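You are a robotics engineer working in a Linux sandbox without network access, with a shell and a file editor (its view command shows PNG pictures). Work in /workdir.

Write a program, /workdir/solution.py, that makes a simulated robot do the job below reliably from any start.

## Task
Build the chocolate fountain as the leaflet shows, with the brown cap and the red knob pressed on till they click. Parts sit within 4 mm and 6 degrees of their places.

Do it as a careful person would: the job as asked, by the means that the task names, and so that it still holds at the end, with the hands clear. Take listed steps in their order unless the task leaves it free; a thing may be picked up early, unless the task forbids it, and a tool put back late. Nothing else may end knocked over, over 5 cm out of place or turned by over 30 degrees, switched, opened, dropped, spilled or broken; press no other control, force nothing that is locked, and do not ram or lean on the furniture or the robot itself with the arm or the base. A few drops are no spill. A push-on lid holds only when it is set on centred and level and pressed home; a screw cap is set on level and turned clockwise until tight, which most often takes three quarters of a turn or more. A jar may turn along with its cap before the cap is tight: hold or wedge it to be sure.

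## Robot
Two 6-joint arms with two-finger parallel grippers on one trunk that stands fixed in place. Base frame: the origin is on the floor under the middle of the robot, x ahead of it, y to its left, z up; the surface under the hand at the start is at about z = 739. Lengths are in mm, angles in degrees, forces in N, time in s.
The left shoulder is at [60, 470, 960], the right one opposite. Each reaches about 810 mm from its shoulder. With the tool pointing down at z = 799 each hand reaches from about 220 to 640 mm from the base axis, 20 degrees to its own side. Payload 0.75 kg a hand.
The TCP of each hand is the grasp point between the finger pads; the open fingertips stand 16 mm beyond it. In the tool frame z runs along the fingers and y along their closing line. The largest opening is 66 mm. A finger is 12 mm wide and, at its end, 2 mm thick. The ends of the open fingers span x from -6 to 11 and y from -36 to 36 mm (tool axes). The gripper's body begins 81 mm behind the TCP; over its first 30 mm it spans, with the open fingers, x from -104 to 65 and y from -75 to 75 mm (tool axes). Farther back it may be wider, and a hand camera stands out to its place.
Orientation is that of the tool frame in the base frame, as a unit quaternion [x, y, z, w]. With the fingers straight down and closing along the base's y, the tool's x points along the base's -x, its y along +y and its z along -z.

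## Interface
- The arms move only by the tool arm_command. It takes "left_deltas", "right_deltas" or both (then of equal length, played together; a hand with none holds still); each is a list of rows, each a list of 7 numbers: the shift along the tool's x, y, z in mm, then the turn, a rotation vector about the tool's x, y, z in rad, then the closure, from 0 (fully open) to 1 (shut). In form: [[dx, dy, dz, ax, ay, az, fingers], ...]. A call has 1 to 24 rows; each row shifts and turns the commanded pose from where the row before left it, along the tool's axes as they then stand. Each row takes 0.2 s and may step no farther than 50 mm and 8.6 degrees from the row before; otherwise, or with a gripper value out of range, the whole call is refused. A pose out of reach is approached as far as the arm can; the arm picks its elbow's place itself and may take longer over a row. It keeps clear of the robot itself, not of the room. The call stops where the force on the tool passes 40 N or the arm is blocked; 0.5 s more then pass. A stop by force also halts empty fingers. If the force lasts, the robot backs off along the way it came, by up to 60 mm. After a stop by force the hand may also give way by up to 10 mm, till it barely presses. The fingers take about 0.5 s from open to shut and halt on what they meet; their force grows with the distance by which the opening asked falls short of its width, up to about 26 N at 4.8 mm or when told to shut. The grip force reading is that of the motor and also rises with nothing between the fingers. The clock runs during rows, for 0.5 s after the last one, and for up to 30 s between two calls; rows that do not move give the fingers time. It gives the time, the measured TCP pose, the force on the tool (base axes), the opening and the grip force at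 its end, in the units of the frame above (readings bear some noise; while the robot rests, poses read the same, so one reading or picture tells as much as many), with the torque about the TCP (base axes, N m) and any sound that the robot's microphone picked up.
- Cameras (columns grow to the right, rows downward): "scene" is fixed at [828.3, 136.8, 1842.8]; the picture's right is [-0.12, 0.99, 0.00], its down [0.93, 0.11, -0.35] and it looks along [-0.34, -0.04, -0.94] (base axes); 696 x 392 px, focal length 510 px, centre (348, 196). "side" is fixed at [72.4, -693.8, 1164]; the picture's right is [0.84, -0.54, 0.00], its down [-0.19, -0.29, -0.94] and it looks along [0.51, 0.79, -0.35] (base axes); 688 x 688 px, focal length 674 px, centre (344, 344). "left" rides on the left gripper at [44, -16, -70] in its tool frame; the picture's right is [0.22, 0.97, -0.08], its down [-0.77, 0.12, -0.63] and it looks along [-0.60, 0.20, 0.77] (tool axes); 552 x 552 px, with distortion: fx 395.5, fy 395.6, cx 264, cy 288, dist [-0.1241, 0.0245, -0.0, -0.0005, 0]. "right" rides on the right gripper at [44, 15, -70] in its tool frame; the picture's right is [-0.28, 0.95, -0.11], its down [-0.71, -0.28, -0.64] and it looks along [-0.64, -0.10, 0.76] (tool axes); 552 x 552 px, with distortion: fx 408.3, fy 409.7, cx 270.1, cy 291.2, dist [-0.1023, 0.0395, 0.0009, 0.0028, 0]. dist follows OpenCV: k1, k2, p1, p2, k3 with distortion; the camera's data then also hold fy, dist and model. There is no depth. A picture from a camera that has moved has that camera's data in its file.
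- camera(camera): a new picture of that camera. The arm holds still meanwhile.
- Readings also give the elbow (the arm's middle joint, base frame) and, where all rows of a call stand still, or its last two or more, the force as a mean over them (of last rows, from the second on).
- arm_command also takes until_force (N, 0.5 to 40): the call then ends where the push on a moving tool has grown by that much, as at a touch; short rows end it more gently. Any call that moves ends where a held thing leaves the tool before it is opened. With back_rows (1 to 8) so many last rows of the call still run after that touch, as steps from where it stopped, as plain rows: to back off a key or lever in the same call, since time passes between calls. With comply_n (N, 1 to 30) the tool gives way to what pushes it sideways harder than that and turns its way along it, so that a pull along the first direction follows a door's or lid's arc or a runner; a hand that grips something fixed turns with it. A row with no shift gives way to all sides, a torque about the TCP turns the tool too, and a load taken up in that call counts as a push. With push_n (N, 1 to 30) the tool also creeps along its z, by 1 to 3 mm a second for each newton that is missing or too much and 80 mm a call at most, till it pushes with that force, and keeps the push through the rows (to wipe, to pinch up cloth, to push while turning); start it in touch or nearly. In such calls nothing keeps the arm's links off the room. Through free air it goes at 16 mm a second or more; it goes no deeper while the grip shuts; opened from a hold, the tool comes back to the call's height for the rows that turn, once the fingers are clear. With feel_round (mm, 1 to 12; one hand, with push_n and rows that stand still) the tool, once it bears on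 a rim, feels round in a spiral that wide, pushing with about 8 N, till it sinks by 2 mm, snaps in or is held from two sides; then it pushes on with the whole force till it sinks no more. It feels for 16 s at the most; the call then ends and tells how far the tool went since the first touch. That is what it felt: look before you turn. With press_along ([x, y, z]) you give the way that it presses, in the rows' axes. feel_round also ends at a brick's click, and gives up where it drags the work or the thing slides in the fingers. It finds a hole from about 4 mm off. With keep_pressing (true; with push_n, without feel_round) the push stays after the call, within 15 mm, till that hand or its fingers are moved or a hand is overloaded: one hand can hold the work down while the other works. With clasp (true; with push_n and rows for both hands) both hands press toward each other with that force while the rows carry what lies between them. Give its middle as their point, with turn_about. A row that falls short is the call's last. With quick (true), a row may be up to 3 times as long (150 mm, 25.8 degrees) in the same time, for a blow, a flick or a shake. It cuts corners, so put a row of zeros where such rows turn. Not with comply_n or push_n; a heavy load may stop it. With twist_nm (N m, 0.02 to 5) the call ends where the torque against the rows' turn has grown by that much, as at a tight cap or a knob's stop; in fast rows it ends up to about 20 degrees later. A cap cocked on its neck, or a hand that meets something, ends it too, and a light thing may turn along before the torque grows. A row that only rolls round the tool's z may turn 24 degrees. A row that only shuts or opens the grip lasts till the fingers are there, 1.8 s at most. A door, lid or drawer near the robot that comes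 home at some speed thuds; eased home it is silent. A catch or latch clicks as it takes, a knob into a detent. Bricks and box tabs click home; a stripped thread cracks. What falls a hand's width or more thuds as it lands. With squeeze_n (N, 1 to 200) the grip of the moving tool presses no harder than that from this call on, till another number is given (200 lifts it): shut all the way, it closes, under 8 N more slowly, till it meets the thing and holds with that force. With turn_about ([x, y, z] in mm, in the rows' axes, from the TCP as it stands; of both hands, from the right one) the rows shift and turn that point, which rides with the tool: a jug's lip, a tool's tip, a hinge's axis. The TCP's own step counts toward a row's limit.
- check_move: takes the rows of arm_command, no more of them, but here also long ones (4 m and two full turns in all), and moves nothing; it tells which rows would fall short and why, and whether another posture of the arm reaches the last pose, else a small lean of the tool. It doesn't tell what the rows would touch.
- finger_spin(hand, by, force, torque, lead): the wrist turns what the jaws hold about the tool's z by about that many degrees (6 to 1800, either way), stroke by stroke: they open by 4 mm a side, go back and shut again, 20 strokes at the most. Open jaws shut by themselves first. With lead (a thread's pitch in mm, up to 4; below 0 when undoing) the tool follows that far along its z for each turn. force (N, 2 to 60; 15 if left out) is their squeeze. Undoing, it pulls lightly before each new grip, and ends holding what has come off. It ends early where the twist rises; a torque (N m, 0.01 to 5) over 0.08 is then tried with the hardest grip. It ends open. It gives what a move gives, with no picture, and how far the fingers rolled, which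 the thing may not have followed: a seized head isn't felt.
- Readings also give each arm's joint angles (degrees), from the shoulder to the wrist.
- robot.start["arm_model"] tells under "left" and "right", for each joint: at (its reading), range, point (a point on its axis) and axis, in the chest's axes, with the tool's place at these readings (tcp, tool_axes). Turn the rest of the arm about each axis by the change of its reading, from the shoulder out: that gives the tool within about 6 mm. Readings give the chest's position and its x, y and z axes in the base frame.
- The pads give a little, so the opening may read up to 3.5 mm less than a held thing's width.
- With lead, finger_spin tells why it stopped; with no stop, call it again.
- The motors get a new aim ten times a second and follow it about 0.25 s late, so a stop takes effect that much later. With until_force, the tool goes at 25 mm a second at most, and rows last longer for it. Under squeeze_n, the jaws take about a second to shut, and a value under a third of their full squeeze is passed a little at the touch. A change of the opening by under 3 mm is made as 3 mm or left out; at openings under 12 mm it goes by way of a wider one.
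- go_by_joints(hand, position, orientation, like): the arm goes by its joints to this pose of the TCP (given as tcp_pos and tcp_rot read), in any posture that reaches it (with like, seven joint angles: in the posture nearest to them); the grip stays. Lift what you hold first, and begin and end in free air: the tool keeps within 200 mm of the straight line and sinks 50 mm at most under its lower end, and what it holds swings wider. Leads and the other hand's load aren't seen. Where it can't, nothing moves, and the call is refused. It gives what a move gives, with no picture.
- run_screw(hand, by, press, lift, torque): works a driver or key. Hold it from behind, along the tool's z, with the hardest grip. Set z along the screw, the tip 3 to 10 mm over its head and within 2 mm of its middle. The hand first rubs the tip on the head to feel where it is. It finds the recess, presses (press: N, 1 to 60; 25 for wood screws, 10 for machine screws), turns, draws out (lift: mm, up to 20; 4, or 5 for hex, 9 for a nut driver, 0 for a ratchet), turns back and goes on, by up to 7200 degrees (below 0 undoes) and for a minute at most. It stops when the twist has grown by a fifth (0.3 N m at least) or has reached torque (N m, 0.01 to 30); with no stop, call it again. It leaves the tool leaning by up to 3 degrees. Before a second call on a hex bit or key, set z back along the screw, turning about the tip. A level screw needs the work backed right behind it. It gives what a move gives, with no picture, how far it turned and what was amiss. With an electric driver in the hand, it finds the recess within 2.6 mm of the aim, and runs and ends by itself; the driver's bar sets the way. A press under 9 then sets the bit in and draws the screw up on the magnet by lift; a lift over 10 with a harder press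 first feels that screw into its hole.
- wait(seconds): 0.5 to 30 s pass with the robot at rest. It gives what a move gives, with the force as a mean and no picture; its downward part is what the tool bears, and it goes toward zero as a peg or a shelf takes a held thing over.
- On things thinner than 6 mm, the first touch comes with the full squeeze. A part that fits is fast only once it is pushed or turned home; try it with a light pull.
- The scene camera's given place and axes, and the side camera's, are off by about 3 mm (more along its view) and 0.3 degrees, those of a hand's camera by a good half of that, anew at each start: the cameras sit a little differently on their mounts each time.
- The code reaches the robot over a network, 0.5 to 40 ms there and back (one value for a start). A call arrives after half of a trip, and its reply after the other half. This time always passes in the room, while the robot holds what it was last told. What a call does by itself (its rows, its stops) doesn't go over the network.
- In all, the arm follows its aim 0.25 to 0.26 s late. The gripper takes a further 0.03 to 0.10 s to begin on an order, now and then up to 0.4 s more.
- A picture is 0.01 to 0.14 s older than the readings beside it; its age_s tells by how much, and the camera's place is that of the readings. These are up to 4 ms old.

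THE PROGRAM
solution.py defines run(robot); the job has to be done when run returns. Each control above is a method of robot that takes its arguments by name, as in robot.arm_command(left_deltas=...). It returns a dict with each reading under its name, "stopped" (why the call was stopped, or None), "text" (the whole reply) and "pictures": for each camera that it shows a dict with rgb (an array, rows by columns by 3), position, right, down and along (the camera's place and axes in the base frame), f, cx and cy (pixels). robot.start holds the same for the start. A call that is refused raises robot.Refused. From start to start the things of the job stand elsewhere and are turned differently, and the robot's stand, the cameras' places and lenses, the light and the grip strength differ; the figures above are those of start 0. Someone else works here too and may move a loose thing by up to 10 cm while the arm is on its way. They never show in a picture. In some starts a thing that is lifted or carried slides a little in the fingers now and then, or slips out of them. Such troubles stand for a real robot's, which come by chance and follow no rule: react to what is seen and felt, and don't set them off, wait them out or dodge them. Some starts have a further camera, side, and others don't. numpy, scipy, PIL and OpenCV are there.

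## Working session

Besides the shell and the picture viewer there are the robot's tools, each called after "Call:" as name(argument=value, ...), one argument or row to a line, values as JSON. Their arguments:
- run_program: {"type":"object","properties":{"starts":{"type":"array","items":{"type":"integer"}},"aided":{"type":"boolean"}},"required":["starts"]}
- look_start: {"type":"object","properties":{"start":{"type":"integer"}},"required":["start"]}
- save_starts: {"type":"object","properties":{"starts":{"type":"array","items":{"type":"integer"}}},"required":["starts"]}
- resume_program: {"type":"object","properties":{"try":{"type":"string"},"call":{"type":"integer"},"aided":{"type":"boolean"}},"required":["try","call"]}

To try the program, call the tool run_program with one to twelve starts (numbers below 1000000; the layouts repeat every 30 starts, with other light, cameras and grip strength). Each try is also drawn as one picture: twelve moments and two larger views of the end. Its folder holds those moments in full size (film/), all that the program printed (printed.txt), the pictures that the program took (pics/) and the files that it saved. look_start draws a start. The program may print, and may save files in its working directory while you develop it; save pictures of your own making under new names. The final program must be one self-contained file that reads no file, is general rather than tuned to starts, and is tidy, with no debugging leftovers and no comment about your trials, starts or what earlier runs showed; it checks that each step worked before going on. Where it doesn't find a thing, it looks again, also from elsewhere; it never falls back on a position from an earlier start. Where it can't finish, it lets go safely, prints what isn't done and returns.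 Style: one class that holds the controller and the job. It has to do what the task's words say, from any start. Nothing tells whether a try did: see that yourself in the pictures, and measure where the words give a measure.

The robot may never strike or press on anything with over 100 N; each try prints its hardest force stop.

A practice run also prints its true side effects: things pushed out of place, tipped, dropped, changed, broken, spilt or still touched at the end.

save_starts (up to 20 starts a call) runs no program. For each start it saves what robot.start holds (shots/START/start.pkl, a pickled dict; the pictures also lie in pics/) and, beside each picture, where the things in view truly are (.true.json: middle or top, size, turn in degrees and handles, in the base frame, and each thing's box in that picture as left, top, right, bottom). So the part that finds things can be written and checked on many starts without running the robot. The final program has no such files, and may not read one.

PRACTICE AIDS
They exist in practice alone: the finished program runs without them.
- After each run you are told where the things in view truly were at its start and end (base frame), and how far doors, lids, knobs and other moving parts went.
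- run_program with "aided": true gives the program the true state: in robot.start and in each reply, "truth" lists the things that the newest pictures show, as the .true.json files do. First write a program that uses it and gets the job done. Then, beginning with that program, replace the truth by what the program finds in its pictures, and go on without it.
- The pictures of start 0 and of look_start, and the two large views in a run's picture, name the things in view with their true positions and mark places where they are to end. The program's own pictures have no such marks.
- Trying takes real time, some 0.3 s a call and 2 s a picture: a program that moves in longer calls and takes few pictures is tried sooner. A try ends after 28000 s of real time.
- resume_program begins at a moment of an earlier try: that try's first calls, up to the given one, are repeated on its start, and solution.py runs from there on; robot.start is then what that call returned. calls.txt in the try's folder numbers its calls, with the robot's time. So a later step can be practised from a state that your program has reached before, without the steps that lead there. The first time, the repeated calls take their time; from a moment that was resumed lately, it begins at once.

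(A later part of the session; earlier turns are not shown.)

View /workdir/tmp/sc0.png

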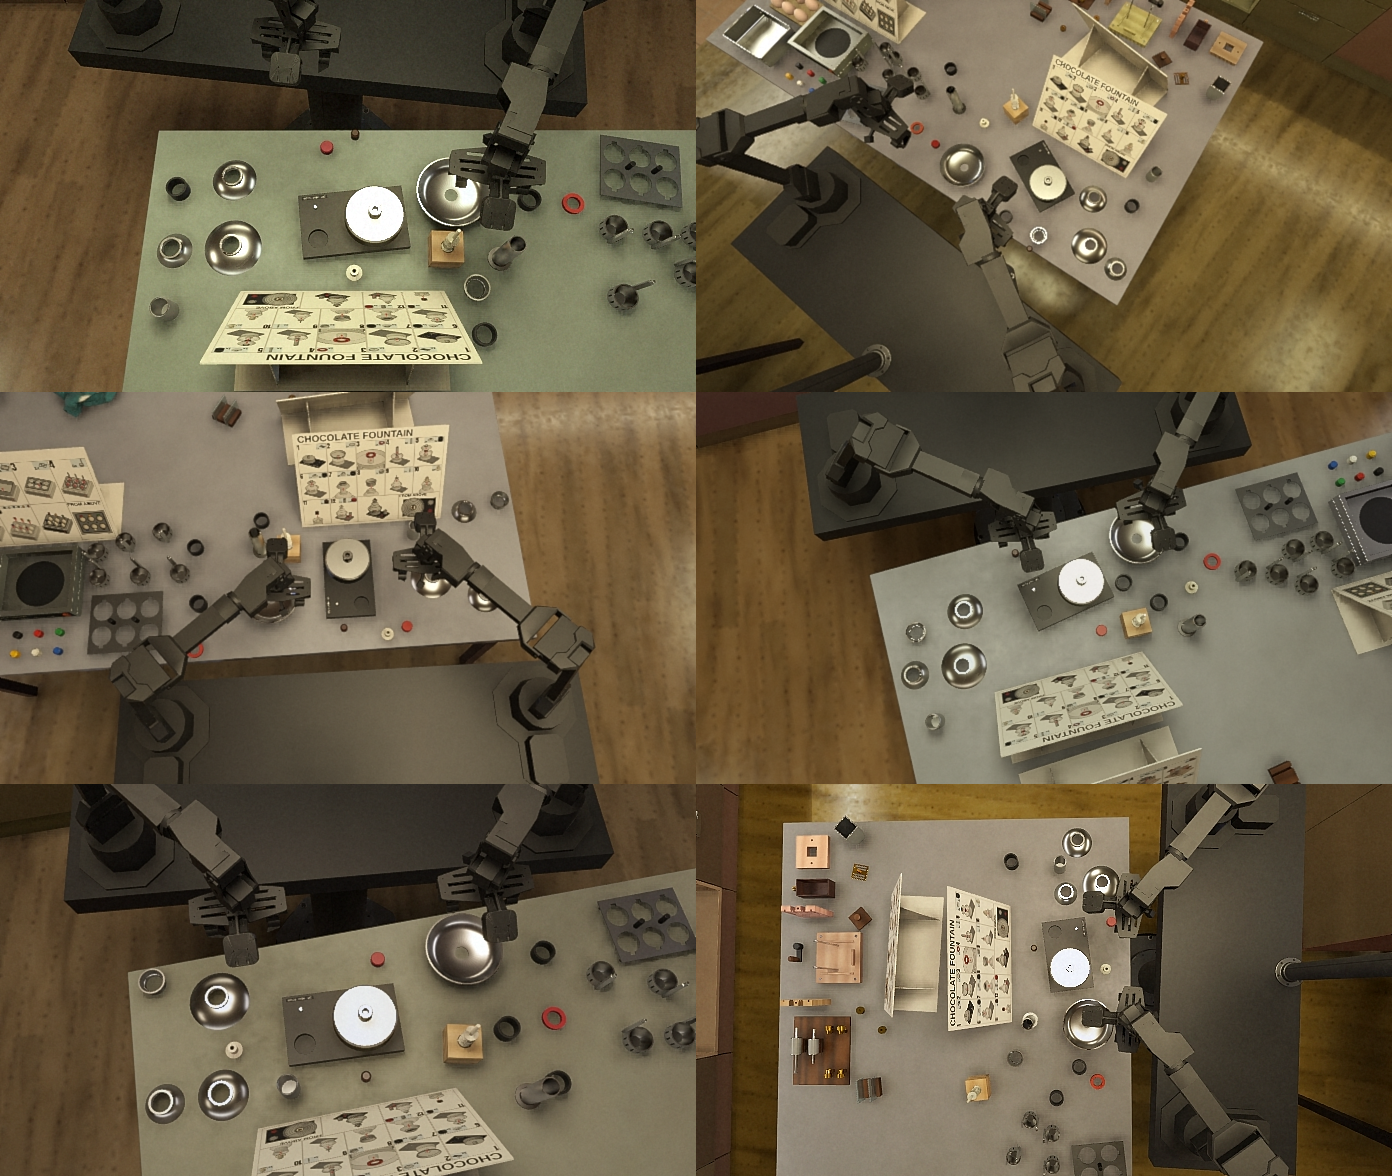

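```bash
cd /workdir && python3 -c "
import json,glob,collections,numpy as np,pickle,os
D=collections.defaultdict(list)
for i in range(40):
    th={}
    for f in glob.glob(f'shots/{i}/pics/*.true.json'):
        for t in json.load(open(f))['things']:
            th[(t['name'],tuple(t['centre']))]=t
    d=pickle.load(open(f'shots/{i}/start.pkl','rb'))
    print(i,len(th),list(d['pictures']),d['pictures']['scene']['position'],d['pictures']['scene']['f'],d['pictures'].get('side',{}).get('position'),d['pictures'].get('side',{}).get('f'),d['left_tcp_pos'],d['right_tcp_pos'],d['chest position'])
    for t in th.values(): D[t['name']].append((i,t))
for n,l in D.items():
    c=np.array([t['centre'] for i,t in l]); s=np.array([t['size'] for i,t in l]); ft=np.array([t['foot_top_z'] for i,t in l])
    print(n,len(l),c.min(0),c.max(0),s.min(0),s.max(0),ft.min(0),ft.max(0),set(t['tilt'] for i,t in l), set(k for i,t in l for k in t))
for i,t in D['fountain base']: print(i,t)
"

```

```text
0 16 ['scene', 'right', 'left', 'side'] [ 828.3  136.8 1842.8] 510.5 [  72.4 -693.8 1164. ] 674.5 [473.9, 339.8, 997.9] [286.8, -20.6, 1032.7] [-0.0, -0.1, 959.8]
1 16 ['scene', 'right', 'left', 'side'] [ 254.9 -260.8 1914.4] 342.2 [  72.7  917.3 1331.1] 712.6 [318.4, 272.2, 1096.8] [279.9, -67.4, 1058.2] [0.1, -0.1, 960.0]
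2 16 ['scene', 'right', 'left', 'side'] [ -52.6   19.2 2257.3] 538.5 [ 143.2  962.1 1140.5] 816.2 [318.2, 154.5, 1018.1] [374.1, -185.0, 1014.3] [0.1, 0.1, 960.0]
3 16 ['scene', 'right', 'left', 'side'] [ 741.7 -104.7 2193.7] 538.5 [  68.3  833.8 1177.1] 766.3 [358.9, 213.8, 987.3] [343.7, -70.1, 958.7] [0.0, 0.1, 960.0]
4 16 ['scene', 'right', 'left', 'side'] [ 782.9  -54.7 1866.1] 538.5 [  11.1 -817.5 1212.4] 738.1 [360.5, 209.9, 1008.3] [372.0, -188.9, 1016.9] [-0.0, 0.1, 960.0]
5 16 ['scene', 'right', 'left', 'side'] [ 500.4   86.  1910.1] 351.3 [ 232.6 -938.  1177.2] 709.0 [320.5, 148.2, 1014.2] [329.8, -124.7, 993.5] [-0.0, 0.1, 960.0]
6 16 ['scene', 'right', 'left', 'side'] [ 475.9   54.7 1903.7] 475.0 [ 175.5  948.3 1206.7] 698.6 [341.2, 90.9, 1011.1] [354.3, -221.5, 1071.8] [0.1, -0.0, 960.0]
7 16 ['scene', 'right', 'left', 'side'] [ 474.  -105.4 1902.1] 385.2 [  -13.7 -1206.   1311.6] 945.1 [286.2, 40.7, 1040.5] [343.0, -238.2, 1014.9] [0.1, 0.0, 960.2]
8 16 ['scene', 'right', 'left', 'side'] [ 207.   311.5 1861.4] 321.7 [  97.3  938.6 1104.7] 796.0 [412.5, 199.3, 974.7] [332.9, -115.5, 1005.5] [0.1, -0.1, 960.2]
9 16 ['scene', 'right', 'left', 'side'] [ 429.7  180.1 1911.6] 373.4 [  99.3  970.2 1210. ] 668.3 [404.3, 316.2, 1081.1] [348.6, -41.8, 1018.1] [0.0, 0.0, 960.0]
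10 16 ['scene', 'right', 'left', 'side'] [ -24.7 -119.4 2197.5] 538.5 [  22.2 -878.3 1137.2] 582.1 [275.1, 91.1, 1070.3] [324.6, -138.7, 1008.9] [0.1, 0.0, 960.0]
11 16 ['scene', 'right', 'left', 'side'] [  37.7 -114.5 2177.2] 462.4 [  -72.7 -1069.4  1312. ] 906.9 [330.7, 125.2, 979.1] [259.5, -128.6, 1080.2] [-0.2, 0.1, 960.1]
12 16 ['scene', 'right', 'left', 'side'] [  13.3  507.6 2196.5] 538.5 [ 819.4 -738.2 1087.4] 723.4 [327.4, 424.8, 1063.8] [285.2, 16.4, 963.5] [0.2, -0.1, 959.9]
13 16 ['scene', 'right', 'left', 'side'] [ 728.1   78.2 1922.7] 531.2 [ -59.5 1245.4 1148.4] 945.1 [358.2, 297.2, 1027.6] [338.0, -98.5, 1004.9] [0.2, -0.2, 960.0]
14 16 ['scene', 'right', 'left', 'side'] [ -21.1  -54.6 2199.3] 538.5 [ 133.4 -825.3 1193. ] 778.4 [398.8, 369.3, 1096.1] [283.3, -51.1, 1040.3] [-0.2, 0.1, 960.0]
15 16 ['scene', 'right', 'left', 'side'] [ 133.5   55.  1865.3] 456.6 [ 130.6  910.4 1257.1] 772.0 [348.5, 55.4, 994.5] [368.7, -293.8, 986.8] [0.1, -0.0, 959.9]
16 16 ['scene', 'right', 'left', 'side'] [ 188.4  -92.4 1868.1] 449.3 [  56.8 -779.3 1324.7] 778.7 [445.4, 312.5, 1003.6] [339.5, -93.4, 1038.2] [-0.1, -0.1, 959.9]
17 16 ['scene', 'right', 'left', 'side'] [ 180.9  381.2 1858.9] 486.0 [ 184.   996.6 1134.2] 574.6 [391.0, 252.9, 1019.3] [393.4, -134.4, 970.6] [0.0, -0.0, 960.0]
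18 16 ['scene', 'right', 'left', 'side'] [  48.2 -317.4 2221.1] 538.5 [ 146.2 -905.5 1292.4] 809.9 [299.3, 190.7, 1095.7] [340.2, -88.8, 1002.2] [0.1, -0.0, 959.9]
19 16 ['scene', 'right', 'left', 'side'] [ 147.4  -97.  1881.7] 461.2 [ 631.7 1076.  1146.9] 807.0 [347.1, 399.5, 1087.8] [350.1, -3.1, 971.2] [0.0, 0.1, 960.0]
20 16 ['scene', 'right', 'left', 'side'] [ 223.    -6.  1906.2] 525.5 [ 111.6 1052.3 1130. ] 658.4 [335.8, 308.4, 1073.7] [350.1, -22.8, 992.5] [0.1, -0.0, 960.2]
21 16 ['scene', 'right', 'left', 'side'] [ 351.6  135.5 1953.5] 538.5 [-177.3 1708.5 1585.2] 945.1 [304.5, 736.8, 988.3] [338.7, -93.9, 1001.0] [0.0, 0.1, 960.1]
22 16 ['scene', 'right', 'left', 'side'] [  -6.5  266.  2128. ] 538.5 [  97.8  875.2 1167.3] 669.2 [324.1, 142.6, 1024.0] [430.3, -286.5, 990.7] [0.1, 0.0, 959.9]
23 16 ['scene', 'right', 'left', 'side'] [ 859.6  108.2 1865.7] 421.0 [ -30.2  929.5 1101.4] 575.0 [452.6, 316.1, 998.8] [340.1, -90.3, 973.0] [-0.1, 0.0, 960.1]
24 16 ['scene', 'right', 'left', 'side'] [ 387.3  231.3 1924.9] 348.4 [   78.1 -1199.4  1348.5] 945.1 [436.7, 334.9, 1014.5] [284.1, -46.0, 1052.3] [-0.1, -0.2, 960.0]
25 16 ['scene', 'right', 'left', 'side'] [-1.7000e+00  3.7120e+02  2.1474e+03] 538.5 [ 214.5  959.4 1223.6] 648.6 [360.3, 211.1, 1009.2] [283.6, -48.0, 1036.1] [-0.0, 0.4, 960.0]
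26 16 ['scene', 'right', 'left', 'side'] [ 125.  -106.1 1897.6] 538.5 [ 141.4 1234.1 1260.9] 945.1 [340.7, 93.2, 993.5] [315.5, -160.6, 1092.8] [-0.0, -0.0, 960.1]
27 16 ['scene', 'right', 'left', 'side'] [ 397.9  113.1 1857.2] 370.4 [ 261.7  877.6 1199.7] 812.5 [345.0, 73.1, 1010.0] [374.8, -262.7, 1022.5] [-0.0, 0.1, 960.0]
28 16 ['scene', 'right', 'left', 'side'] [ 494.7  117.2 1949.5] 380.6 [  119.8 -1182.8  1178.2] 945.1 [316.6, 325.9, 1078.5] [287.3, -3.8, 1041.1] [-0.0, -0.0, 960.1]
29 16 ['scene', 'right', 'left', 'side'] [  32.4 -122.3 2171. ] 538.5 [ 162.5 -735.5 1186. ] 767.2 [306.6, 178.6, 1078.0] [343.7, -73.3, 959.3] [-0.1, -0.0, 959.9]
30 16 ['scene', 'right', 'left', 'side'] [ 691.8  131.8 1881.3] 516.7 [ 296.4 -782.2 1126.2] 718.1 [443.7, 345.4, 1008.0] [348.8, -38.2, 965.7] [0.1, -0.1, 960.0]
31 16 ['scene', 'right', 'left', 'side'] [  47.5 -277.2 2227.8] 526.2 [ 174.5 -924.8 1221.2] 762.8 [405.7, 267.9, 1052.3] [349.8, -20.1, 972.5] [-0.0, -0.0, 960.1]
32 16 ['scene', 'right', 'left', 'side'] [ 499.7 -128.7 1966. ] 344.5 [   74.5 -1010.2  1119.9] 757.3 [320.3, 150.0, 1026.7] [274.6, -88.8, 1049.1] [0.1, -0.0, 960.1]
33 16 ['scene', 'right', 'left', 'side'] [ 661.4  -49.6 1855.9] 486.4 [ 258.6 -909.  1165.2] 697.0 [386.0, 311.5, 1029.8] [282.3, -55.1, 1052.0] [-0.1, 0.0, 960.0]
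34 16 ['scene', 'right', 'left', 'side'] [ 796.5  230.5 1834.9] 377.5 [ 104.3 -870.6 1193.1] 750.7 [327.1, 132.6, 1007.3] [330.4, -122.0, 1007.0] [-0.0, 0.0, 960.1]
35 16 ['scene', 'right', 'left', 'side'] [  -5.5  -25.5 2195.1] 538.5 [ 232.6 -946.9 1141.2] 706.5 [364.8, 203.8, 1021.1] [272.7, -95.5, 1080.5] [-0.0, -0.0, 959.9]
36 16 ['scene', 'right', 'left', 'side'] [ 558.2  -23.8 1892.7] 421.9 [ 253.  -916.2 1117.1] 736.5 [344.6, 76.1, 1027.0] [392.4, -219.3, 1029.3] [-0.0, 0.1, 960.1]
37 16 ['scene', 'right', 'left', 'side'] [ 174.9  118.7 1865.2] 517.0 [ 228.7  863.3 1318.1] 633.2 [344.5, 78.2, 1027.7] [432.0, -337.8, 1063.6] [0.1, -0.1, 960.1]
38 16 ['scene', 'right', 'left', 'side'] [  37.4   53.1 2224.2] 538.5 [ -31.9 -800.9 1276.2] 596.9 [331.4, 123.0, 1048.5] [339.3, -96.1, 1033.0] [0.0, -0.0, 960.0]
39 16 ['scene', 'right', 'left', 'side'] [ 580.1  237.6 1898.2] 379.8 [ 171.  1022.4 1101. ] 612.9 [354.4, 300.1, 1058.2] [350.1, -22.5, 1002.2] [-0.2, -0.0, 960.0]
fountain base 40 [402. -97. 775.] [571. 138. 794.] [228. 139.  86.] [245. 150.  92.] [730. 818.] [749. 840.] {0} {'foot_top_z', 'centre', 'size', 'yaw', 'tilt', 'box', 'name'}
fountain basin 40 [327. 137. 747.] [482. 388. 766.] [156. 160.  32.] [167. 172.  34.] [730. 764.] [749. 783.] {0} {'foot_top_z', 'centre', 'size', 'yaw', 'tilt', 'box', 'name'}
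shaft seal 40 [253. 213. 735.] [666. 601. 754.] [44. 46.  9.] [48. 50. 10.] [730. 740.] [749. 759.] {0} {'foot_top_z', 'centre', 'size', 'yaw', 'tilt', 'box', 'name'}
tower tube 40 [444. 142. 795.] [734. 543. 816.] [ 48.  50. 126.] [ 51.  54. 136.] [730. 859.] [749. 883.] {0} {'foot_top_z', 'centre', 'size', 'yaw', 'tilt', 'box', 'name'}
long spacer 40 [ 292. -418.  747.] [752. 543. 766.] [43. 46. 32.] [47. 49. 34.] [730. 764.] [749. 783.] {0} {'foot_top_z', 'centre', 'size', 'yaw', 'tilt', 'box', 'name'}
large tier 40 [ 324. -306.  745.] [607. -84. 763.] [117. 123.  27.] [125. 132.  29.] [730. 759.] [749. 778.] {0} {'foot_top_z', 'centre', 'size', 'yaw', 'tilt', 'box', 'name'}
short spacer 80 [ 244. -433.  743.] [790. 645. 761.] [43. 46. 23.] [47. 49. 25.] [730. 755.] [749. 774.] {0} {'foot_top_z', 'centre', 'size', 'yaw', 'tilt', 'box', 'name'}
medium tier 40 [ 310. -416.  745.] [653. -89. 763.] [94. 99. 27.] [101. 106.  29.] [730. 759.] [749. 778.] {0} {'foot_top_z', 'centre', 'size', 'yaw', 'tilt', 'box', 'name'}
small tier 40 [ 313. -462.  745.] [ 687. -121.  763.] [72. 76. 27.] [78. 82. 29.] [730. 759.] [749. 778.] {0} {'foot_top_z', 'centre', 'size', 'yaw', 'tilt', 'name'}
tower crown 40 [ 311. -492.  743.] [737. 609. 762.] [51. 54. 24.] [55. 58. 26.] [730. 756.] [749. 775.] {0} {'foot_top_z', 'centre', 'size', 'yaw', 'tilt', 'box', 'name'}
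white auger 40 [473. 116. 819.] [795. 521. 841.] [ 25.  25. 163.] [ 27.  27. 175.] [736. 901.] [755. 927.] {0} {'foot_top_z', 'centre', 'size', 'yaw', 'tilt', 'box', 'name'}
auger guide 40 [ 274. -327.  745.] [684. 513. 764.] [32. 34. 28.] [35. 36. 30.] [730. 760.] [749. 779.] {0} {'foot_top_z', 'centre', 'size', 'yaw', 'tilt', 'box', 'name'}
skewer cup 40 [ 499. -492.  765.] [786.  -6. 784.] [39. 39. 65.] [42. 42. 70.] [730. 797.] [749. 818.] {0} {'foot_top_z', 'centre', 'size', 'yaw', 'tilt', 'box', 'name'}
auger cap 40 [ 273. -234.  741.] [735. 565. 759.] [20. 20. 20.] [22. 22. 21.] [730. 751.] [749. 770.] {0} {'foot_top_z', 'centre', 'size', 'yaw', 'tilt', 'box', 'name'}
switch knob 40 [ 247. -426.  739.] [608. 357. 757.] [29. 29. 16.] [31. 31. 17.] [730. 747.] [749. 766.] {0} {'foot_top_z', 'centre', 'size', 'yaw', 'tilt', 'box', 'name'}
0 {'name': 'fountain base', 'centre': [491.0, 108.0, 783.0], 'size': [235.0, 144.0, 88.0], 'yaw': -77.0, 'tilt': 0, 'foot_top_z': [739.0, 827.0], 'box': [-41, -14, 89, 148]}
1 {'name': 'fountain base', 'centre': [552.0, -27.0, 788.0], 'size': [230.0, 141.0, 86.0], 'yaw': 66.0, 'tilt': 0, 'foot_top_z': [745.0, 832.0]}
2 {'name': 'fountain base', 'centre': [463.0, -12.0, 788.0], 'size': [234.0, 144.0, 88.0], 'yaw': -180.0, 'tilt': 0, 'foot_top_z': [744.0, 832.0], 'box': [-26, 52, 127, 323]}
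3 {'name': 'fountain base', 'centre': [450.0, 20.0, 775.0], 'size': [228.0, 140.0, 86.0], 'yaw': -78.0, 'tilt': 0, 'foot_top_z': [732.0, 818.0], 'box': [-36, 26, 120, 244]}
4 {'name': 'fountain base', 'centre': [485.0, -34.0, 781.0], 'size': [243.0, 149.0, 91.0], 'yaw': -88.0, 'tilt': 0, 'foot_top_z': [736.0, 827.0], 'box': [-7, 16, 132, 140]}
5 {'name': 'fountain base', 'centre': [460.0, -32.0, 778.0], 'size': [235.0, 144.0, 88.0], 'yaw': -80.0, 'tilt': 0, 'foot_top_z': [734.0, 823.0], 'box': [-19, 116, 154, 307]}
6 {'name': 'fountain base', 'centre': [473.0, -55.0, 777.0], 'size': [244.0, 149.0, 92.0], 'yaw': -97.0, 'tilt': 0, 'foot_top_z': [731.0, 823.0], 'box': [-45, 31, 213, 285]}
7 {'name': 'fountain base', 'centre': [486.0, -23.0, 782.0], 'size': [237.0, 145.0, 89.0], 'yaw': -101.0, 'tilt': 0, 'foot_top_z': [738.0, 827.0], 'box': [37, 171, 292, 396]}
8 {'name': 'fountain base', 'centre': [473.0, -53.0, 790.0], 'size': [232.0, 142.0, 87.0], 'yaw': -99.0, 'tilt': 0, 'foot_top_z': [746.0, 834.0], 'box': [-28, -42, 92, 133]}
9 {'name': 'fountain base', 'centre': [531.0, 30.0, 794.0], 'size': [240.0, 147.0, 90.0], 'yaw': -100.0, 'tilt': 0, 'foot_top_z': [749.0, 839.0], 'box': [-39, 88, 73, 212]}
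10 {'name': 'fountain base', 'centre': [427.0, 14.0, 785.0], 'size': [235.0, 144.0, 88.0], 'yaw': -90.0, 'tilt': 0, 'foot_top_z': [741.0, 829.0], 'box': [-6, 114, 275, 301]}
11 {'name': 'fountain base', 'centre': [477.0, 47.0, 794.0], 'size': [242.0, 148.0, 91.0], 'yaw': 102.0, 'tilt': 0, 'foot_top_z': [749.0, 839.0], 'box': [13, 178, 305, 346]}
12 {'name': 'fountain base', 'centre': [448.0, 117.0, 782.0], 'size': [238.0, 146.0, 89.0], 'yaw': -91.0, 'tilt': 0, 'foot_top_z': [737.0, 826.0]}
13 {'name': 'fountain base', 'centre': [542.0, -5.0, 790.0], 'size': [238.0, 146.0, 89.0], 'yaw': -113.0, 'tilt': 0, 'foot_top_z': [745.0, 835.0], 'box': [-24, 167, 0, 182]}
14 {'name': 'fountain base', 'centre': [473.0, 31.0, 788.0], 'size': [233.0, 143.0, 88.0], 'yaw': -88.0, 'tilt': 0, 'foot_top_z': [744.0, 832.0], 'box': [-18, 9, 52, 183]}
15 {'name': 'fountain base', 'centre': [465.0, -46.0, 780.0], 'size': [239.0, 146.0, 90.0], 'yaw': -97.0, 'tilt': 0, 'foot_top_z': [735.0, 825.0], 'box': [-24, -7, 312, 272]}
16 {'name': 'fountain base', 'centre': [571.0, -44.0, 778.0], 'size': [239.0, 147.0, 90.0], 'yaw': -94.0, 'tilt': 0, 'foot_top_z': [733.0, 823.0]}
17 {'name': 'fountain base', 'centre': [485.0, 55.0, 787.0], 'size': [233.0, 143.0, 87.0], 'yaw': -88.0, 'tilt': 0, 'foot_top_z': [743.0, 831.0], 'box': [-34, -10, 124, 207]}
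18 {'name': 'fountain base', 'centre': [477.0, -14.0, 794.0], 'size': [241.0, 148.0, 91.0], 'yaw': -82.0, 'tilt': 0, 'foot_top_z': [749.0, 840.0], 'box': [-36, 165, 160, 286]}
19 {'name': 'fountain base', 'centre': [406.0, 114.0, 789.0], 'size': [228.0, 139.0, 86.0], 'yaw': -64.0, 'tilt': 0, 'foot_top_z': [746.0, 832.0], 'box': [-4, -5, 77, 52]}
20 {'name': 'fountain base', 'centre': [483.0, 70.0, 777.0], 'size': [243.0, 149.0, 91.0], 'yaw': -92.0, 'tilt': 0, 'foot_top_z': [731.0, 822.0], 'box': [-8, 44, 128, 229]}
21 {'name': 'fountain base', 'centre': [544.0, 110.0, 777.0], 'size': [239.0, 146.0, 90.0], 'yaw': -35.0, 'tilt': 0, 'foot_top_z': [732.0, 821.0]}
22 {'name': 'fountain base', 'centre': [445.0, 7.0, 781.0], 'size': [245.0, 150.0, 92.0], 'yaw': -101.0, 'tilt': 0, 'foot_top_z': [735.0, 827.0], 'box': [-15, 11, 269, 278]}
23 {'name': 'fountain base', 'centre': [500.0, 44.0, 790.0], 'size': [240.0, 147.0, 90.0], 'yaw': -103.0, 'tilt': 0, 'foot_top_z': [745.0, 835.0], 'box': [-15, 33, 75, 224]}
24 {'name': 'fountain base', 'centre': [464.0, 127.0, 792.0], 'size': [234.0, 143.0, 88.0], 'yaw': -1.0, 'tilt': 0, 'foot_top_z': [748.0, 836.0], 'box': [-15, -5, 108, 166]}
25 {'name': 'fountain base', 'centre': [480.0, -15.0, 780.0], 'size': [245.0, 150.0, 92.0], 'yaw': -77.0, 'tilt': 0, 'foot_top_z': [734.0, 826.0], 'box': [-35, 67, 124, 242]}
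26 {'name': 'fountain base', 'centre': [526.0, -97.0, 785.0], 'size': [232.0, 142.0, 87.0], 'yaw': 118.0, 'tilt': 0, 'foot_top_z': [742.0, 829.0], 'box': [-36, 152, 114, 325]}
27 {'name': 'fountain base', 'centre': [402.0, -50.0, 783.0], 'size': [239.0, 146.0, 90.0], 'yaw': 164.0, 'tilt': 0, 'foot_top_z': [738.0, 828.0], 'box': [-12, -5, 245, 271]}
28 {'name': 'fountain base', 'centre': [436.0, 138.0, 790.0], 'size': [231.0, 142.0, 87.0], 'yaw': -77.0, 'tilt': 0, 'foot_top_z': [746.0, 833.0], 'box': [-23, 6, 183, 197]}
29 {'name': 'fountain base', 'centre': [447.0, 129.0, 776.0], 'size': [243.0, 149.0, 91.0], 'yaw': 5.0, 'tilt': 0, 'foot_top_z': [730.0, 822.0], 'box': [130, 84, 278, 297]}
30 {'name': 'fountain base', 'centre': [491.0, 108.0, 783.0], 'size': [235.0, 144.0, 88.0], 'yaw': -77.0, 'tilt': 0, 'foot_top_z': [739.0, 827.0], 'box': [-20, -5, 126, 173]}
31 {'name': 'fountain base', 'centre': [552.0, -27.0, 788.0], 'size': [230.0, 141.0, 86.0], 'yaw': 66.0, 'tilt': 0, 'foot_top_z': [745.0, 832.0], 'box': [-45, 132, 21, 185]}
32 {'name': 'fountain base', 'centre': [463.0, -12.0, 788.0], 'size': [234.0, 144.0, 88.0], 'yaw': -180.0, 'tilt': 0, 'foot_top_z': [744.0, 832.0], 'box': [-26, 43, 162, 293]}
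33 {'name': 'fountain base', 'centre': [450.0, 20.0, 775.0], 'size': [228.0, 140.0, 86.0], 'yaw': -78.0, 'tilt': 0, 'foot_top_z': [732.0, 818.0], 'box': [-27, 22, 82, 202]}
34 {'name': 'fountain base', 'centre': [485.0, -34.0, 781.0], 'size': [243.0, 149.0, 91.0], 'yaw': -88.0, 'tilt': 0, 'foot_top_z': [736.0, 827.0], 'box': [-16, 119, 146, 297]}
35 {'name': 'fountain base', 'centre': [460.0, -32.0, 778.0], 'size': [235.0, 144.0, 88.0], 'yaw': -80.0, 'tilt': 0, 'foot_top_z': [734.0, 823.0], 'box': [-18, 27, 166, 189]}
36 {'name': 'fountain base', 'centre': [473.0, -55.0, 777.0], 'size': [244.0, 149.0, 92.0], 'yaw': -97.0, 'tilt': 0, 'foot_top_z': [731.0, 823.0], 'box': [9, 82, 275, 301]}
37 {'name': 'fountain base', 'centre': [486.0, -23.0, 782.0], 'size': [237.0, 145.0, 89.0], 'yaw': -101.0, 'tilt': 0, 'foot_top_z': [738.0, 827.0], 'box': [8, 80, 294, 327]}
38 {'name': 'fountain base', 'centre': [473.0, -53.0, 790.0], 'size': [232.0, 142.0, 87.0], 'yaw': -99.0, 'tilt': 0, 'foot_top_z': [746.0, 834.0], 'box': [-10, 120, 199, 295]}
39 {'name': 'fountain base', 'centre': [531.0, 30.0, 794.0], 'size': [240.0, 147.0, 90.0], 'yaw': -100.0, 'tilt': 0, 'foot_top_z': [749.0, 839.0], 'box': [-3, 176, 112, 344]}
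```

Call:
look_start(
  start=2,
)

```text
t: 0.0
left_tcp_pos: [318.2, 154.5, 1018.1]
left_tcp_rot: [0.003, 1.0, 0.009, -0.007]
left_force: [-0.4, -0.6, 0.4]
left_wrist_torque: [0.02, 0.0, -0.01]
left_finger_gap: 66.1
left_grip_force: 0.0
left_joint angles: [50.7, 10.5, 0.0, 84.6, 0.0, 86.3, 50.4]
left_elbow: [131.9, 382.0, 1244.0]
right_tcp_pos: [374.1, -185.0, 1014.3]
right_tcp_rot: [-0.002, 1.0, -0.008, -0.008]
right_force: [-1.1, 0.2, -0.1]
right_wrist_torque: [0.02, 0.03, 0.02]
right_finger_gap: 66.1
right_grip_force: 0.0
right_joint angles: [42.2, 13.9, 0.0, 80.6, 0.0, 86.9, 42.0]
right_elbow: [155.9, -383.0, 1236.9]
chest position: [0.1, 0.1, 960.0]
chest axes: [[1.0, -0.0004, 0.0], [0.0004, 1.0, 0.0], [0.0, 0.0, 1.0]]
pictures: runs/003_start2/pics/000_scene.png, runs/003_start2/pics/000_right.png, runs/003_start2/pics/000_left.png, runs/003_start2/pics/000_side.png
```

```bash
cd /workdir && python3 -c "
import cv2, numpy as np
ims=[cv2.imread(f'shots/{i}/pics/000_side.png') for i in range(1,5)]
cv2.imwrite(f'tmp/a.png',np.vstack([np.hstack(ims[j:j+2]) for j in range(0,4,2)]))
ims=[cv2.imread(f'shots/{i}/pics/000_{c}.png') for i in range(1,4) for c in ('left','right')]
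cv2.imwrite(f'tmp/b.png',np.hstack([np.vstack(ims[j:j+2]) for j in range(0,6,2)]))
"

```

```text
(no output)
```

View /workdir/tmp/a.png

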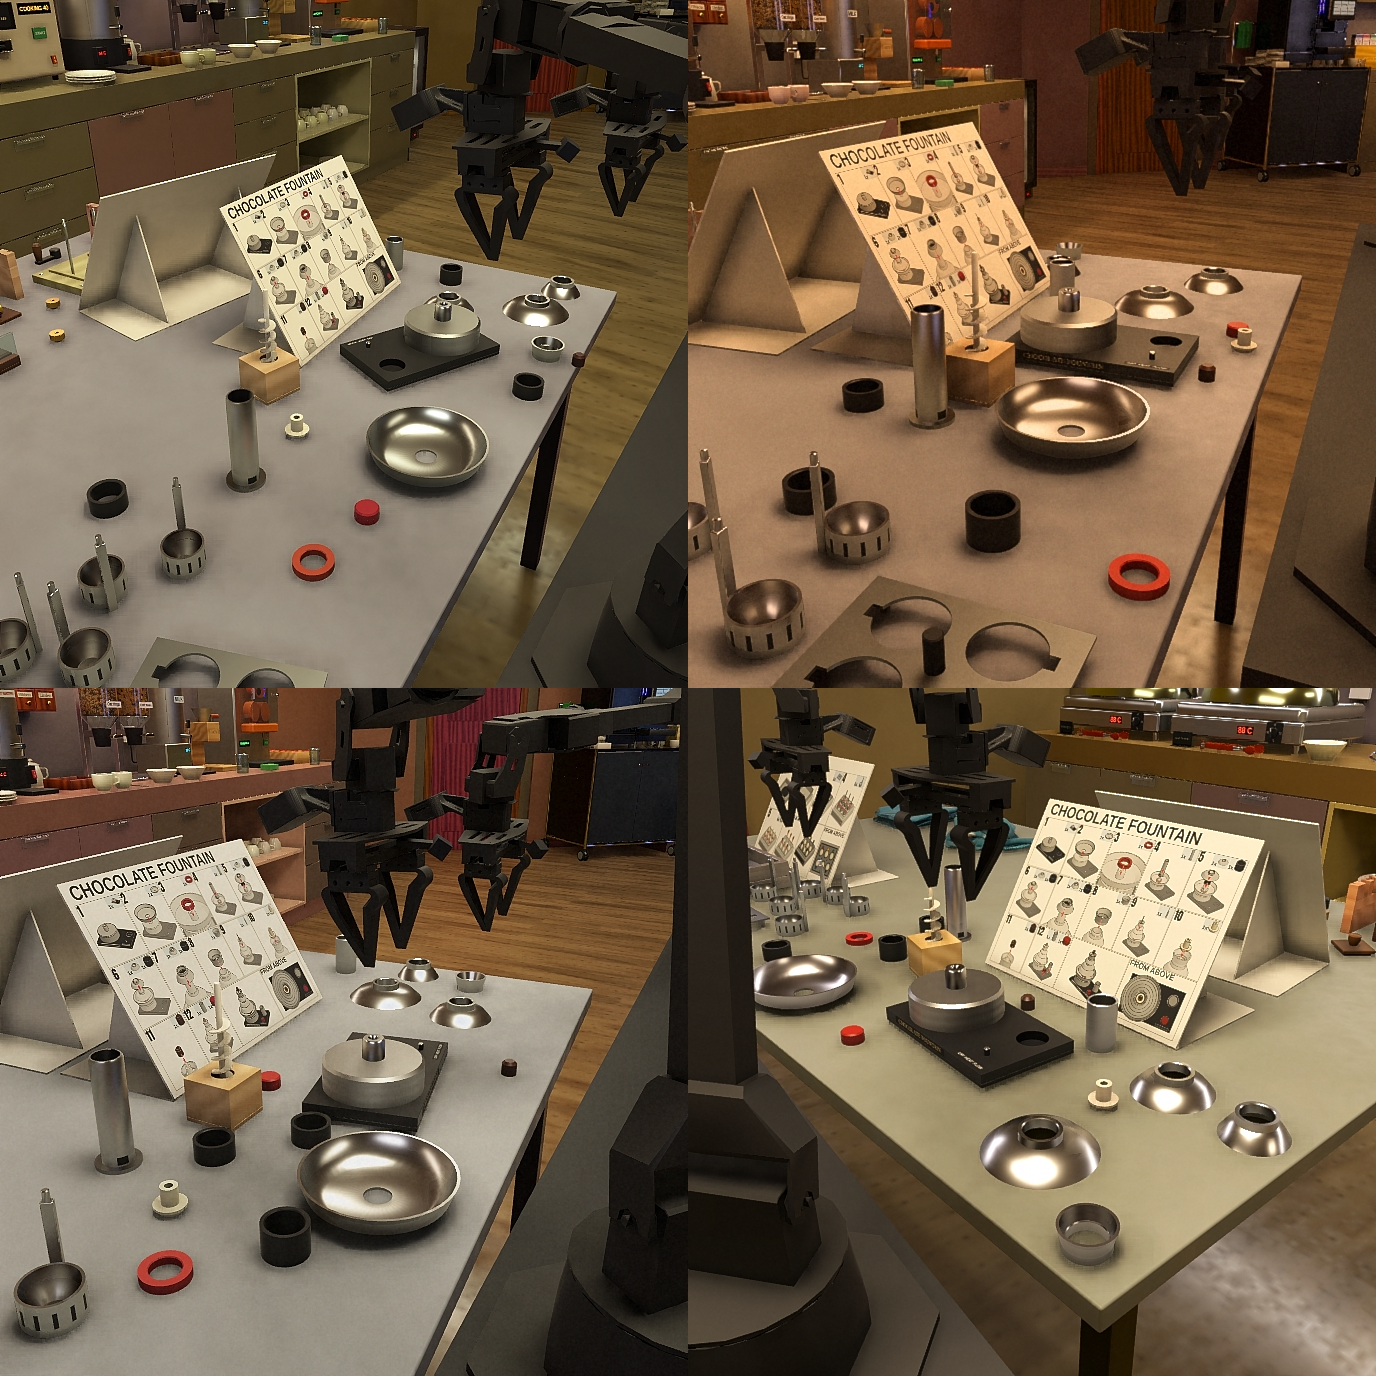

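View /workdir/tmp/b.png

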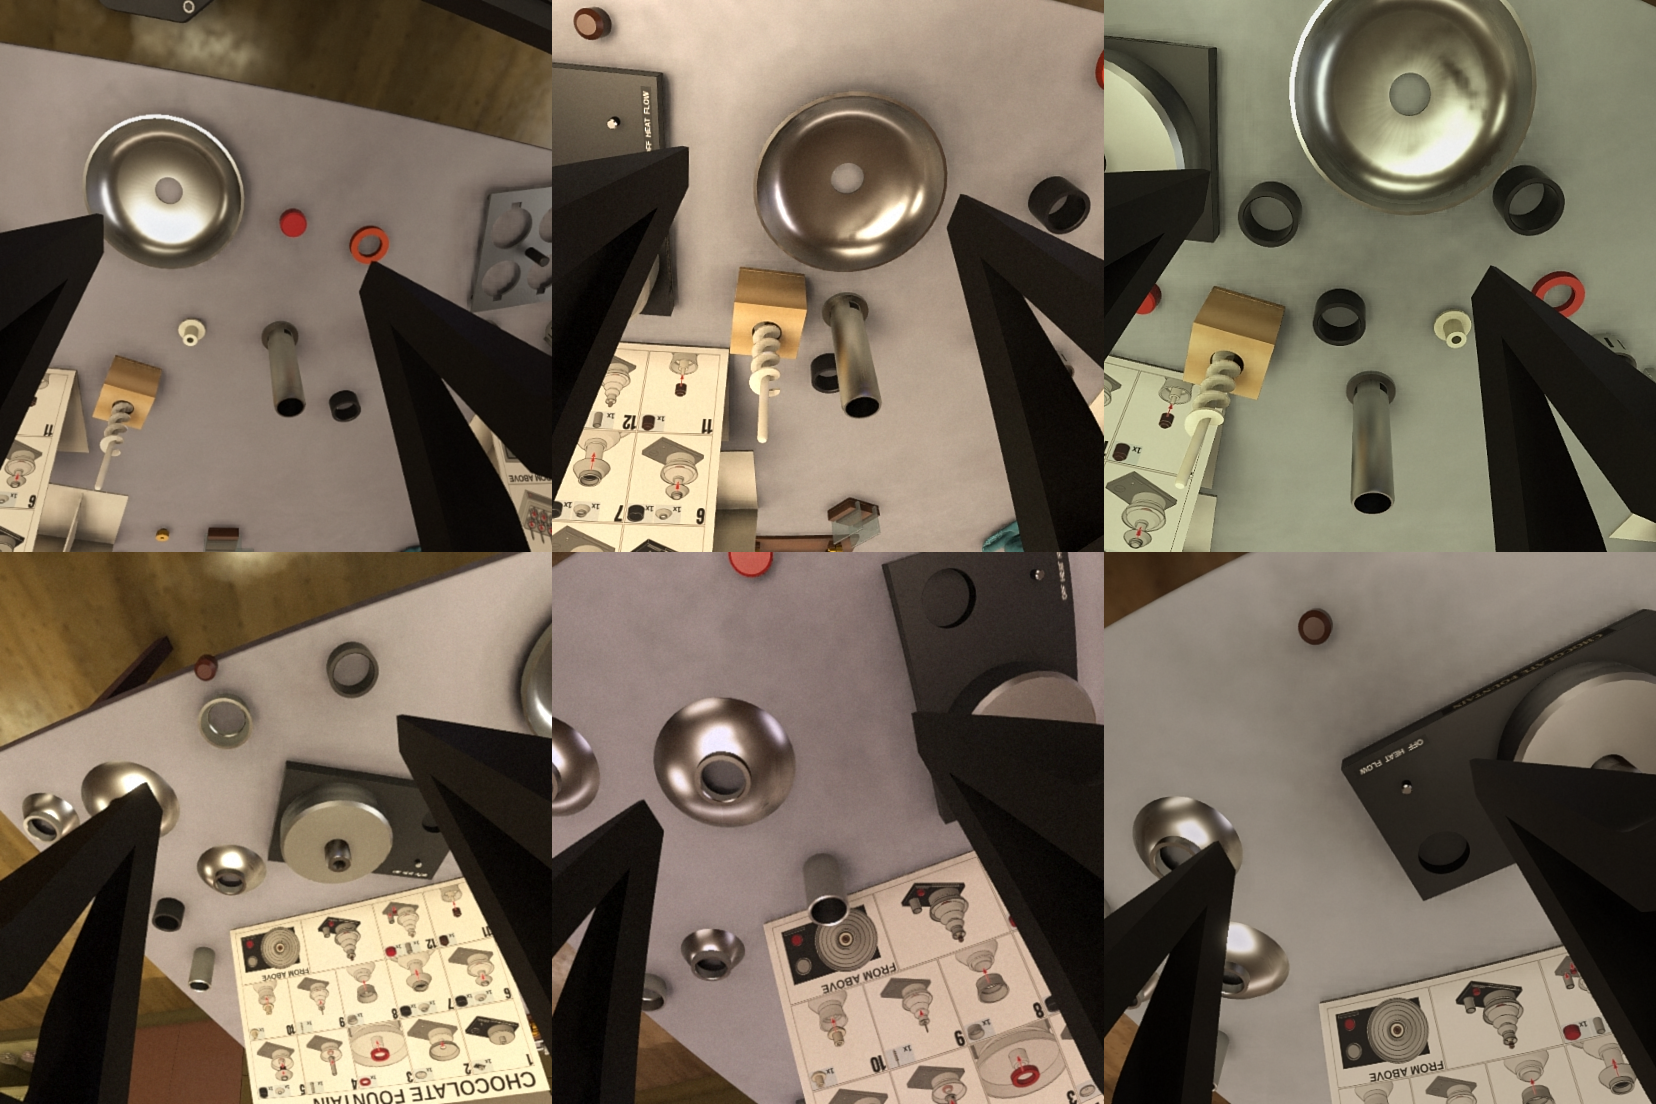

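```bash
cd /workdir && cat > solution.py <<'EOF'
import numpy as np, pickle, time, sys, os
from scipy.spatial.transform import Rotation as Rot
DOWN=np.diag([-1.,1,-1])
def Rz(a): return Rot.from_euler('z',a,degrees=True).as_matrix()
def Ry(a): return Rot.from_euler('y',a,degrees=True).as_matrix()
class C:
    def __init__(s,robot):
        s.r=robot; s.last=robot.start
        s.cmd={h:s.pose(h) for h in ('left','right')}
        s.g={'left':0,'right':0}
    def pose(s,h): return np.array(s.last[h+'_tcp_pos']),Rot.from_quat(s.last[h+'_tcp_rot']).as_matrix()
    def move(s,h,p,R,g=None,step=40,**k):
        p0,R0=s.cmd[h]; p=np.array(p,float)
        if g is not None: s.g[h]=g
        rv=Rot.from_matrix(R0.T@R).as_rotvec()
        n=int(max(1,np.ceil(np.linalg.norm(p-p0)/step),np.ceil(np.degrees(np.linalg.norm(rv))/8)))
        rows=[];Rc=R0
        for i in range(n):
            rows.append([*(Rc.T@(p-p0)/n),*(rv/n),s.g[h]]); Rc=Rc@Rot.from_rotvec(rv/n).as_matrix()
        rows=[[float(x) for x in r] for r in rows]
        t=time.time()
        s.last=s.r.arm_command(**{h+'_deltas':rows},**k)
        s.cmd[h]=(p,R)
        q,Q=s.pose(h)
        print(h,p,'err',(q-p).round(1),np.degrees(Rot.from_matrix(Q@R.T).as_rotvec()).round(2),s.last['stopped'],s.last[h+'_force'],list(s.last['pictures']),s.last['t'],round(time.time()-t,2))
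def run(robot):
    print(sys.version, os.getcwd(), os.cpu_count(), [a for a in dir(robot) if not a.startswith('_')])
    c=C(robot)
    c.move('right',[450,-20,1000],Rz(0)@DOWN)
    print(c.last['text']); print({k:v for k,v in c.last.items() if k not in('text','pictures')})
    for i in range(3): c.move('right',[450,-20,1000],Rz(0)@DOWN)
    t=time.time();r=robot.camera(camera='right');print(time.time()-t)
    print(r['text']); print({k:v for k,v in r.items() if k not in('text','pictures')})
    for p,a in (([600,-30,960],20),([600,100,960],20),([600,100,880],20),([600,-30,880],20)):
        c.move('right',p,Ry(-a)@DOWN)
        robot.camera(camera='right')
    c.move('right',[400,-200,1000],DOWN)
    for p,a in (([600,220,980],20),([600,200,880],20),([600,100,880],20),([640,100,960],20),([640,200,960],20)):
        c.move('left',p,Ry(-a)@DOWN)
        robot.camera(camera='left')
    robot.camera(camera='side');robot.camera(camera='scene')
EOF
```

```text
(no output)
```

Call:
run_program(
  starts=[0],
  aided=true,
)

```text
start 0: the program ran to its end; ended at 17 s after 26 calls; force stops 0; side effects: none; picture: runs/004_start0/film.png
truly, at the start (base frame, mm): fountain base middle [491.0, 108.0, 783.0], turned -77.0 degrees; fountain basin middle [398.0, 323.0, 756.0], turned -71.0 degrees; shaft seal middle [386.0, 601.0, 744.0], turned -80.0 degrees; tower tube middle [534.0, 437.0, 804.0], turned 179.0 degrees; long spacer middle [460.0, -296.0, 755.0], turned -73.0 degrees; large tier middle [577.0, -150.0, 753.0], turned -79.0 degrees; short spacer middle [391.0, 499.0, 751.0], turned -4.0 degrees; medium tier middle [418.0, -178.0, 753.0], turned 161.0 degrees; short spacer middle [700.0, 405.0, 751.0], turned -128.0 degrees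; small tier middle [599.0, -277.0, 753.0], turned 53.0 degrees; tower crown middle [607.0, 385.0, 752.0], turned -92.0 degrees; white auger middle [534.0, 313.0, 829.0], turned -23.0 degrees; auger guide middle [603.0, 123.0, 754.0], turned -128.0 degrees; skewer cup middle [729.0, -255.0, 773.0], turned -145.0 degrees; auger cap middle [273.0, 88.0, 749.0], turned -177.0 degrees; switch knob middle [314.0, 25.0, 747.0], turned 35.0 degrees
truly, at the end (base frame, mm): fountain base middle [491.0, 108.0, 783.0], turned -77.0 degrees; fountain basin middle [398.0, 323.0, 756.0], turned -71.0 degrees; shaft seal middle [386.0, 601.0, 744.0], turned -80.0 degrees; tower tube middle [534.0, 437.0, 804.0], turned 179.0 degrees; long spacer middle [460.0, -296.0, 755.0], turned -73.0 degrees; large tier middle [577.0, -150.0, 753.0], turned -79.0 degrees; short spacer middle [391.0, 499.0, 751.0], turned -4.0 degrees; medium tier middle [418.0, -178.0, 753.0], turned 161.0 degrees; short spacer middle [700.0, 405.0, 751.0], turned -128.0 degrees; small tier middle [599.0, -277.0, 753.0], turned 53.0 degrees; tower crown middle [607.0, 385.0, 752.0], turned -92.0 degrees; white auger middle [534.0, 313.0, 829.0], turned -23.0 degrees; auger guide middle [603.0, 123.0, 754.0], turned -128.0 degrees; skewer cup middle [729.0, -255.0, 773.0], turned -145.0 degrees; auger cap middle [273.0, 88.0, 749.0], turned -177.0 degrees; switch knob middle [314.0, 25.0, 747.0], turned 35.0 degrees
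27.0, 28.0], 'yaw': -79.0, 'tilt': 0, 'foot_top_z': [739.0, 767.0]}, {'name': 'short spacer', 'centre': [391.0, 499.0, 751.0], 'size': [45.0, 47.0, 24.0], 'yaw': -4.0, 'tilt': 0, 'foot_top_z': [739.0, 763.0]}, {'name': 'medium tier', 'centre': [418.0, -178.0, 753.0], 'size': [97.0, 102.0, 28.0], 'yaw': 161.0, 'tilt': 0, 'foot_top_z': [739.0, 767.0]}, {'name': 'short spacer', 'centre': [700.0, 405.0, 751.0], 'size': [45.0, 47.0, 24.0], 'yaw': -128.0, 'tilt': 0, 'foot_top_z': [739.0, 763.0]}, {'name': 'small tier', 'centre': [599.0, -277.0, 753.0], 'size': [75.0, 79.0, 28.0], 'yaw': 53.0, 'tilt': 0, 'foot_top_z': [739.0, 767.0]}, {'name': 'tower crown', 'centre': [607.0, 385.0, 752.0], 'size': [53.0, 56.0, 25.0], 'yaw': -92.0, 'tilt': 0, 'foot_top_z': [739.0, 764.0]}, {'name': 'white auger', 'centre': [534.0, 313.0, 829.0], 'size': [26.0, 26.0, 168.0], 'yaw': -23.0, 'tilt': 0, 'foot_top_z': [745.0, 913.0]}, {'name': 'auger guide', 'centre': [603.0, 123.0, 754.0], 'size': [33.0, 35.0, 29.0], 'yaw': -128.0, 'tilt': 0, 'foot_top_z': [739.0, 768.0]}, {'name': 'skewer cup', 'centre': [729.0, -255.0, 773.0], 'size': [40.0, 40.0, 67.0], 'yaw': -145.0, 'tilt': 0, 'foot_top_z': [739.0, 806.0]}, {'name': 'auger cap', 'centre': [273.0, 88.0, 749.0], 'size': [21.0, 21.0, 20.0], 'yaw': -177.0, 'tilt': 0, 'foot_top_z': [739.0, 759.0]}, {'name': 'switch knob', 'centre': [314.0, 25.0, 747.0], 'size': [30.0, 30.0, 16.0], 'yaw': 35.0, 'tilt': 0, 'foot_top_z': [739.0, 756.0]}]}
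right [600. -30. 960.] err [-208.1    5.    50.3] [-0.11 18.05 -0.02] None [-2.5, -3.2, 0.0] [] 4.7 0.65
right [600. 100. 960.] err [-207.4 -125.5   49.8] [-0.32 18.05 -0.17] None [-1.6, -1.6, 0.7] [] 5.5 0.57
right [600. 100. 880.] err [-232.5 -123.5   41.3] [-1.42 18.51  0.1 ] None [6.2, 9.3, -0.5] [] 6.7 0.85
right [600. -30. 880.] err [-235.6 -121.7   49.6] [-0.81 18.17 -0.03] None [3.3, 4.6, 0.2] [] 8.1 0.95
right [ 400. -200. 1000.] err [-187.4 -123.7  105.7] [-0.23 18.06  0.23] None [-0.6, -0.4, -2.2] [] 10.3 1.37
left [600. 220. 980.] err [-0.2  3.6 -0.9] [ 0.15  0.66 -0.21] None [-8.7, 4.2, -2.7] [] 11.8 0.99
left [600. 200. 880.] err [2.9 2.5 5.6] [-0.13 -0.28  0.09] None [1.0, -0.5, 1.0] [] 13.0 0.72
left [600. 100. 880.] err [-0.9  8.  -1.8] [ 0.25  0.55 -0.07] None [-4.3, 4.0, -0.4] [] 14.3 0.78
left [640. 100. 960.] err [-41.2   8.4 -81.4] [0.34 0.66 0.06] None [-2.6, 2.4, -0.1] [] 15.1 0.48
left [640. 200. 960.] err [-39.   11.3 -87.2] [0.73 0.89 0.48] None [9.6, -4.2, -0.7] [] 16.4 0.85
```

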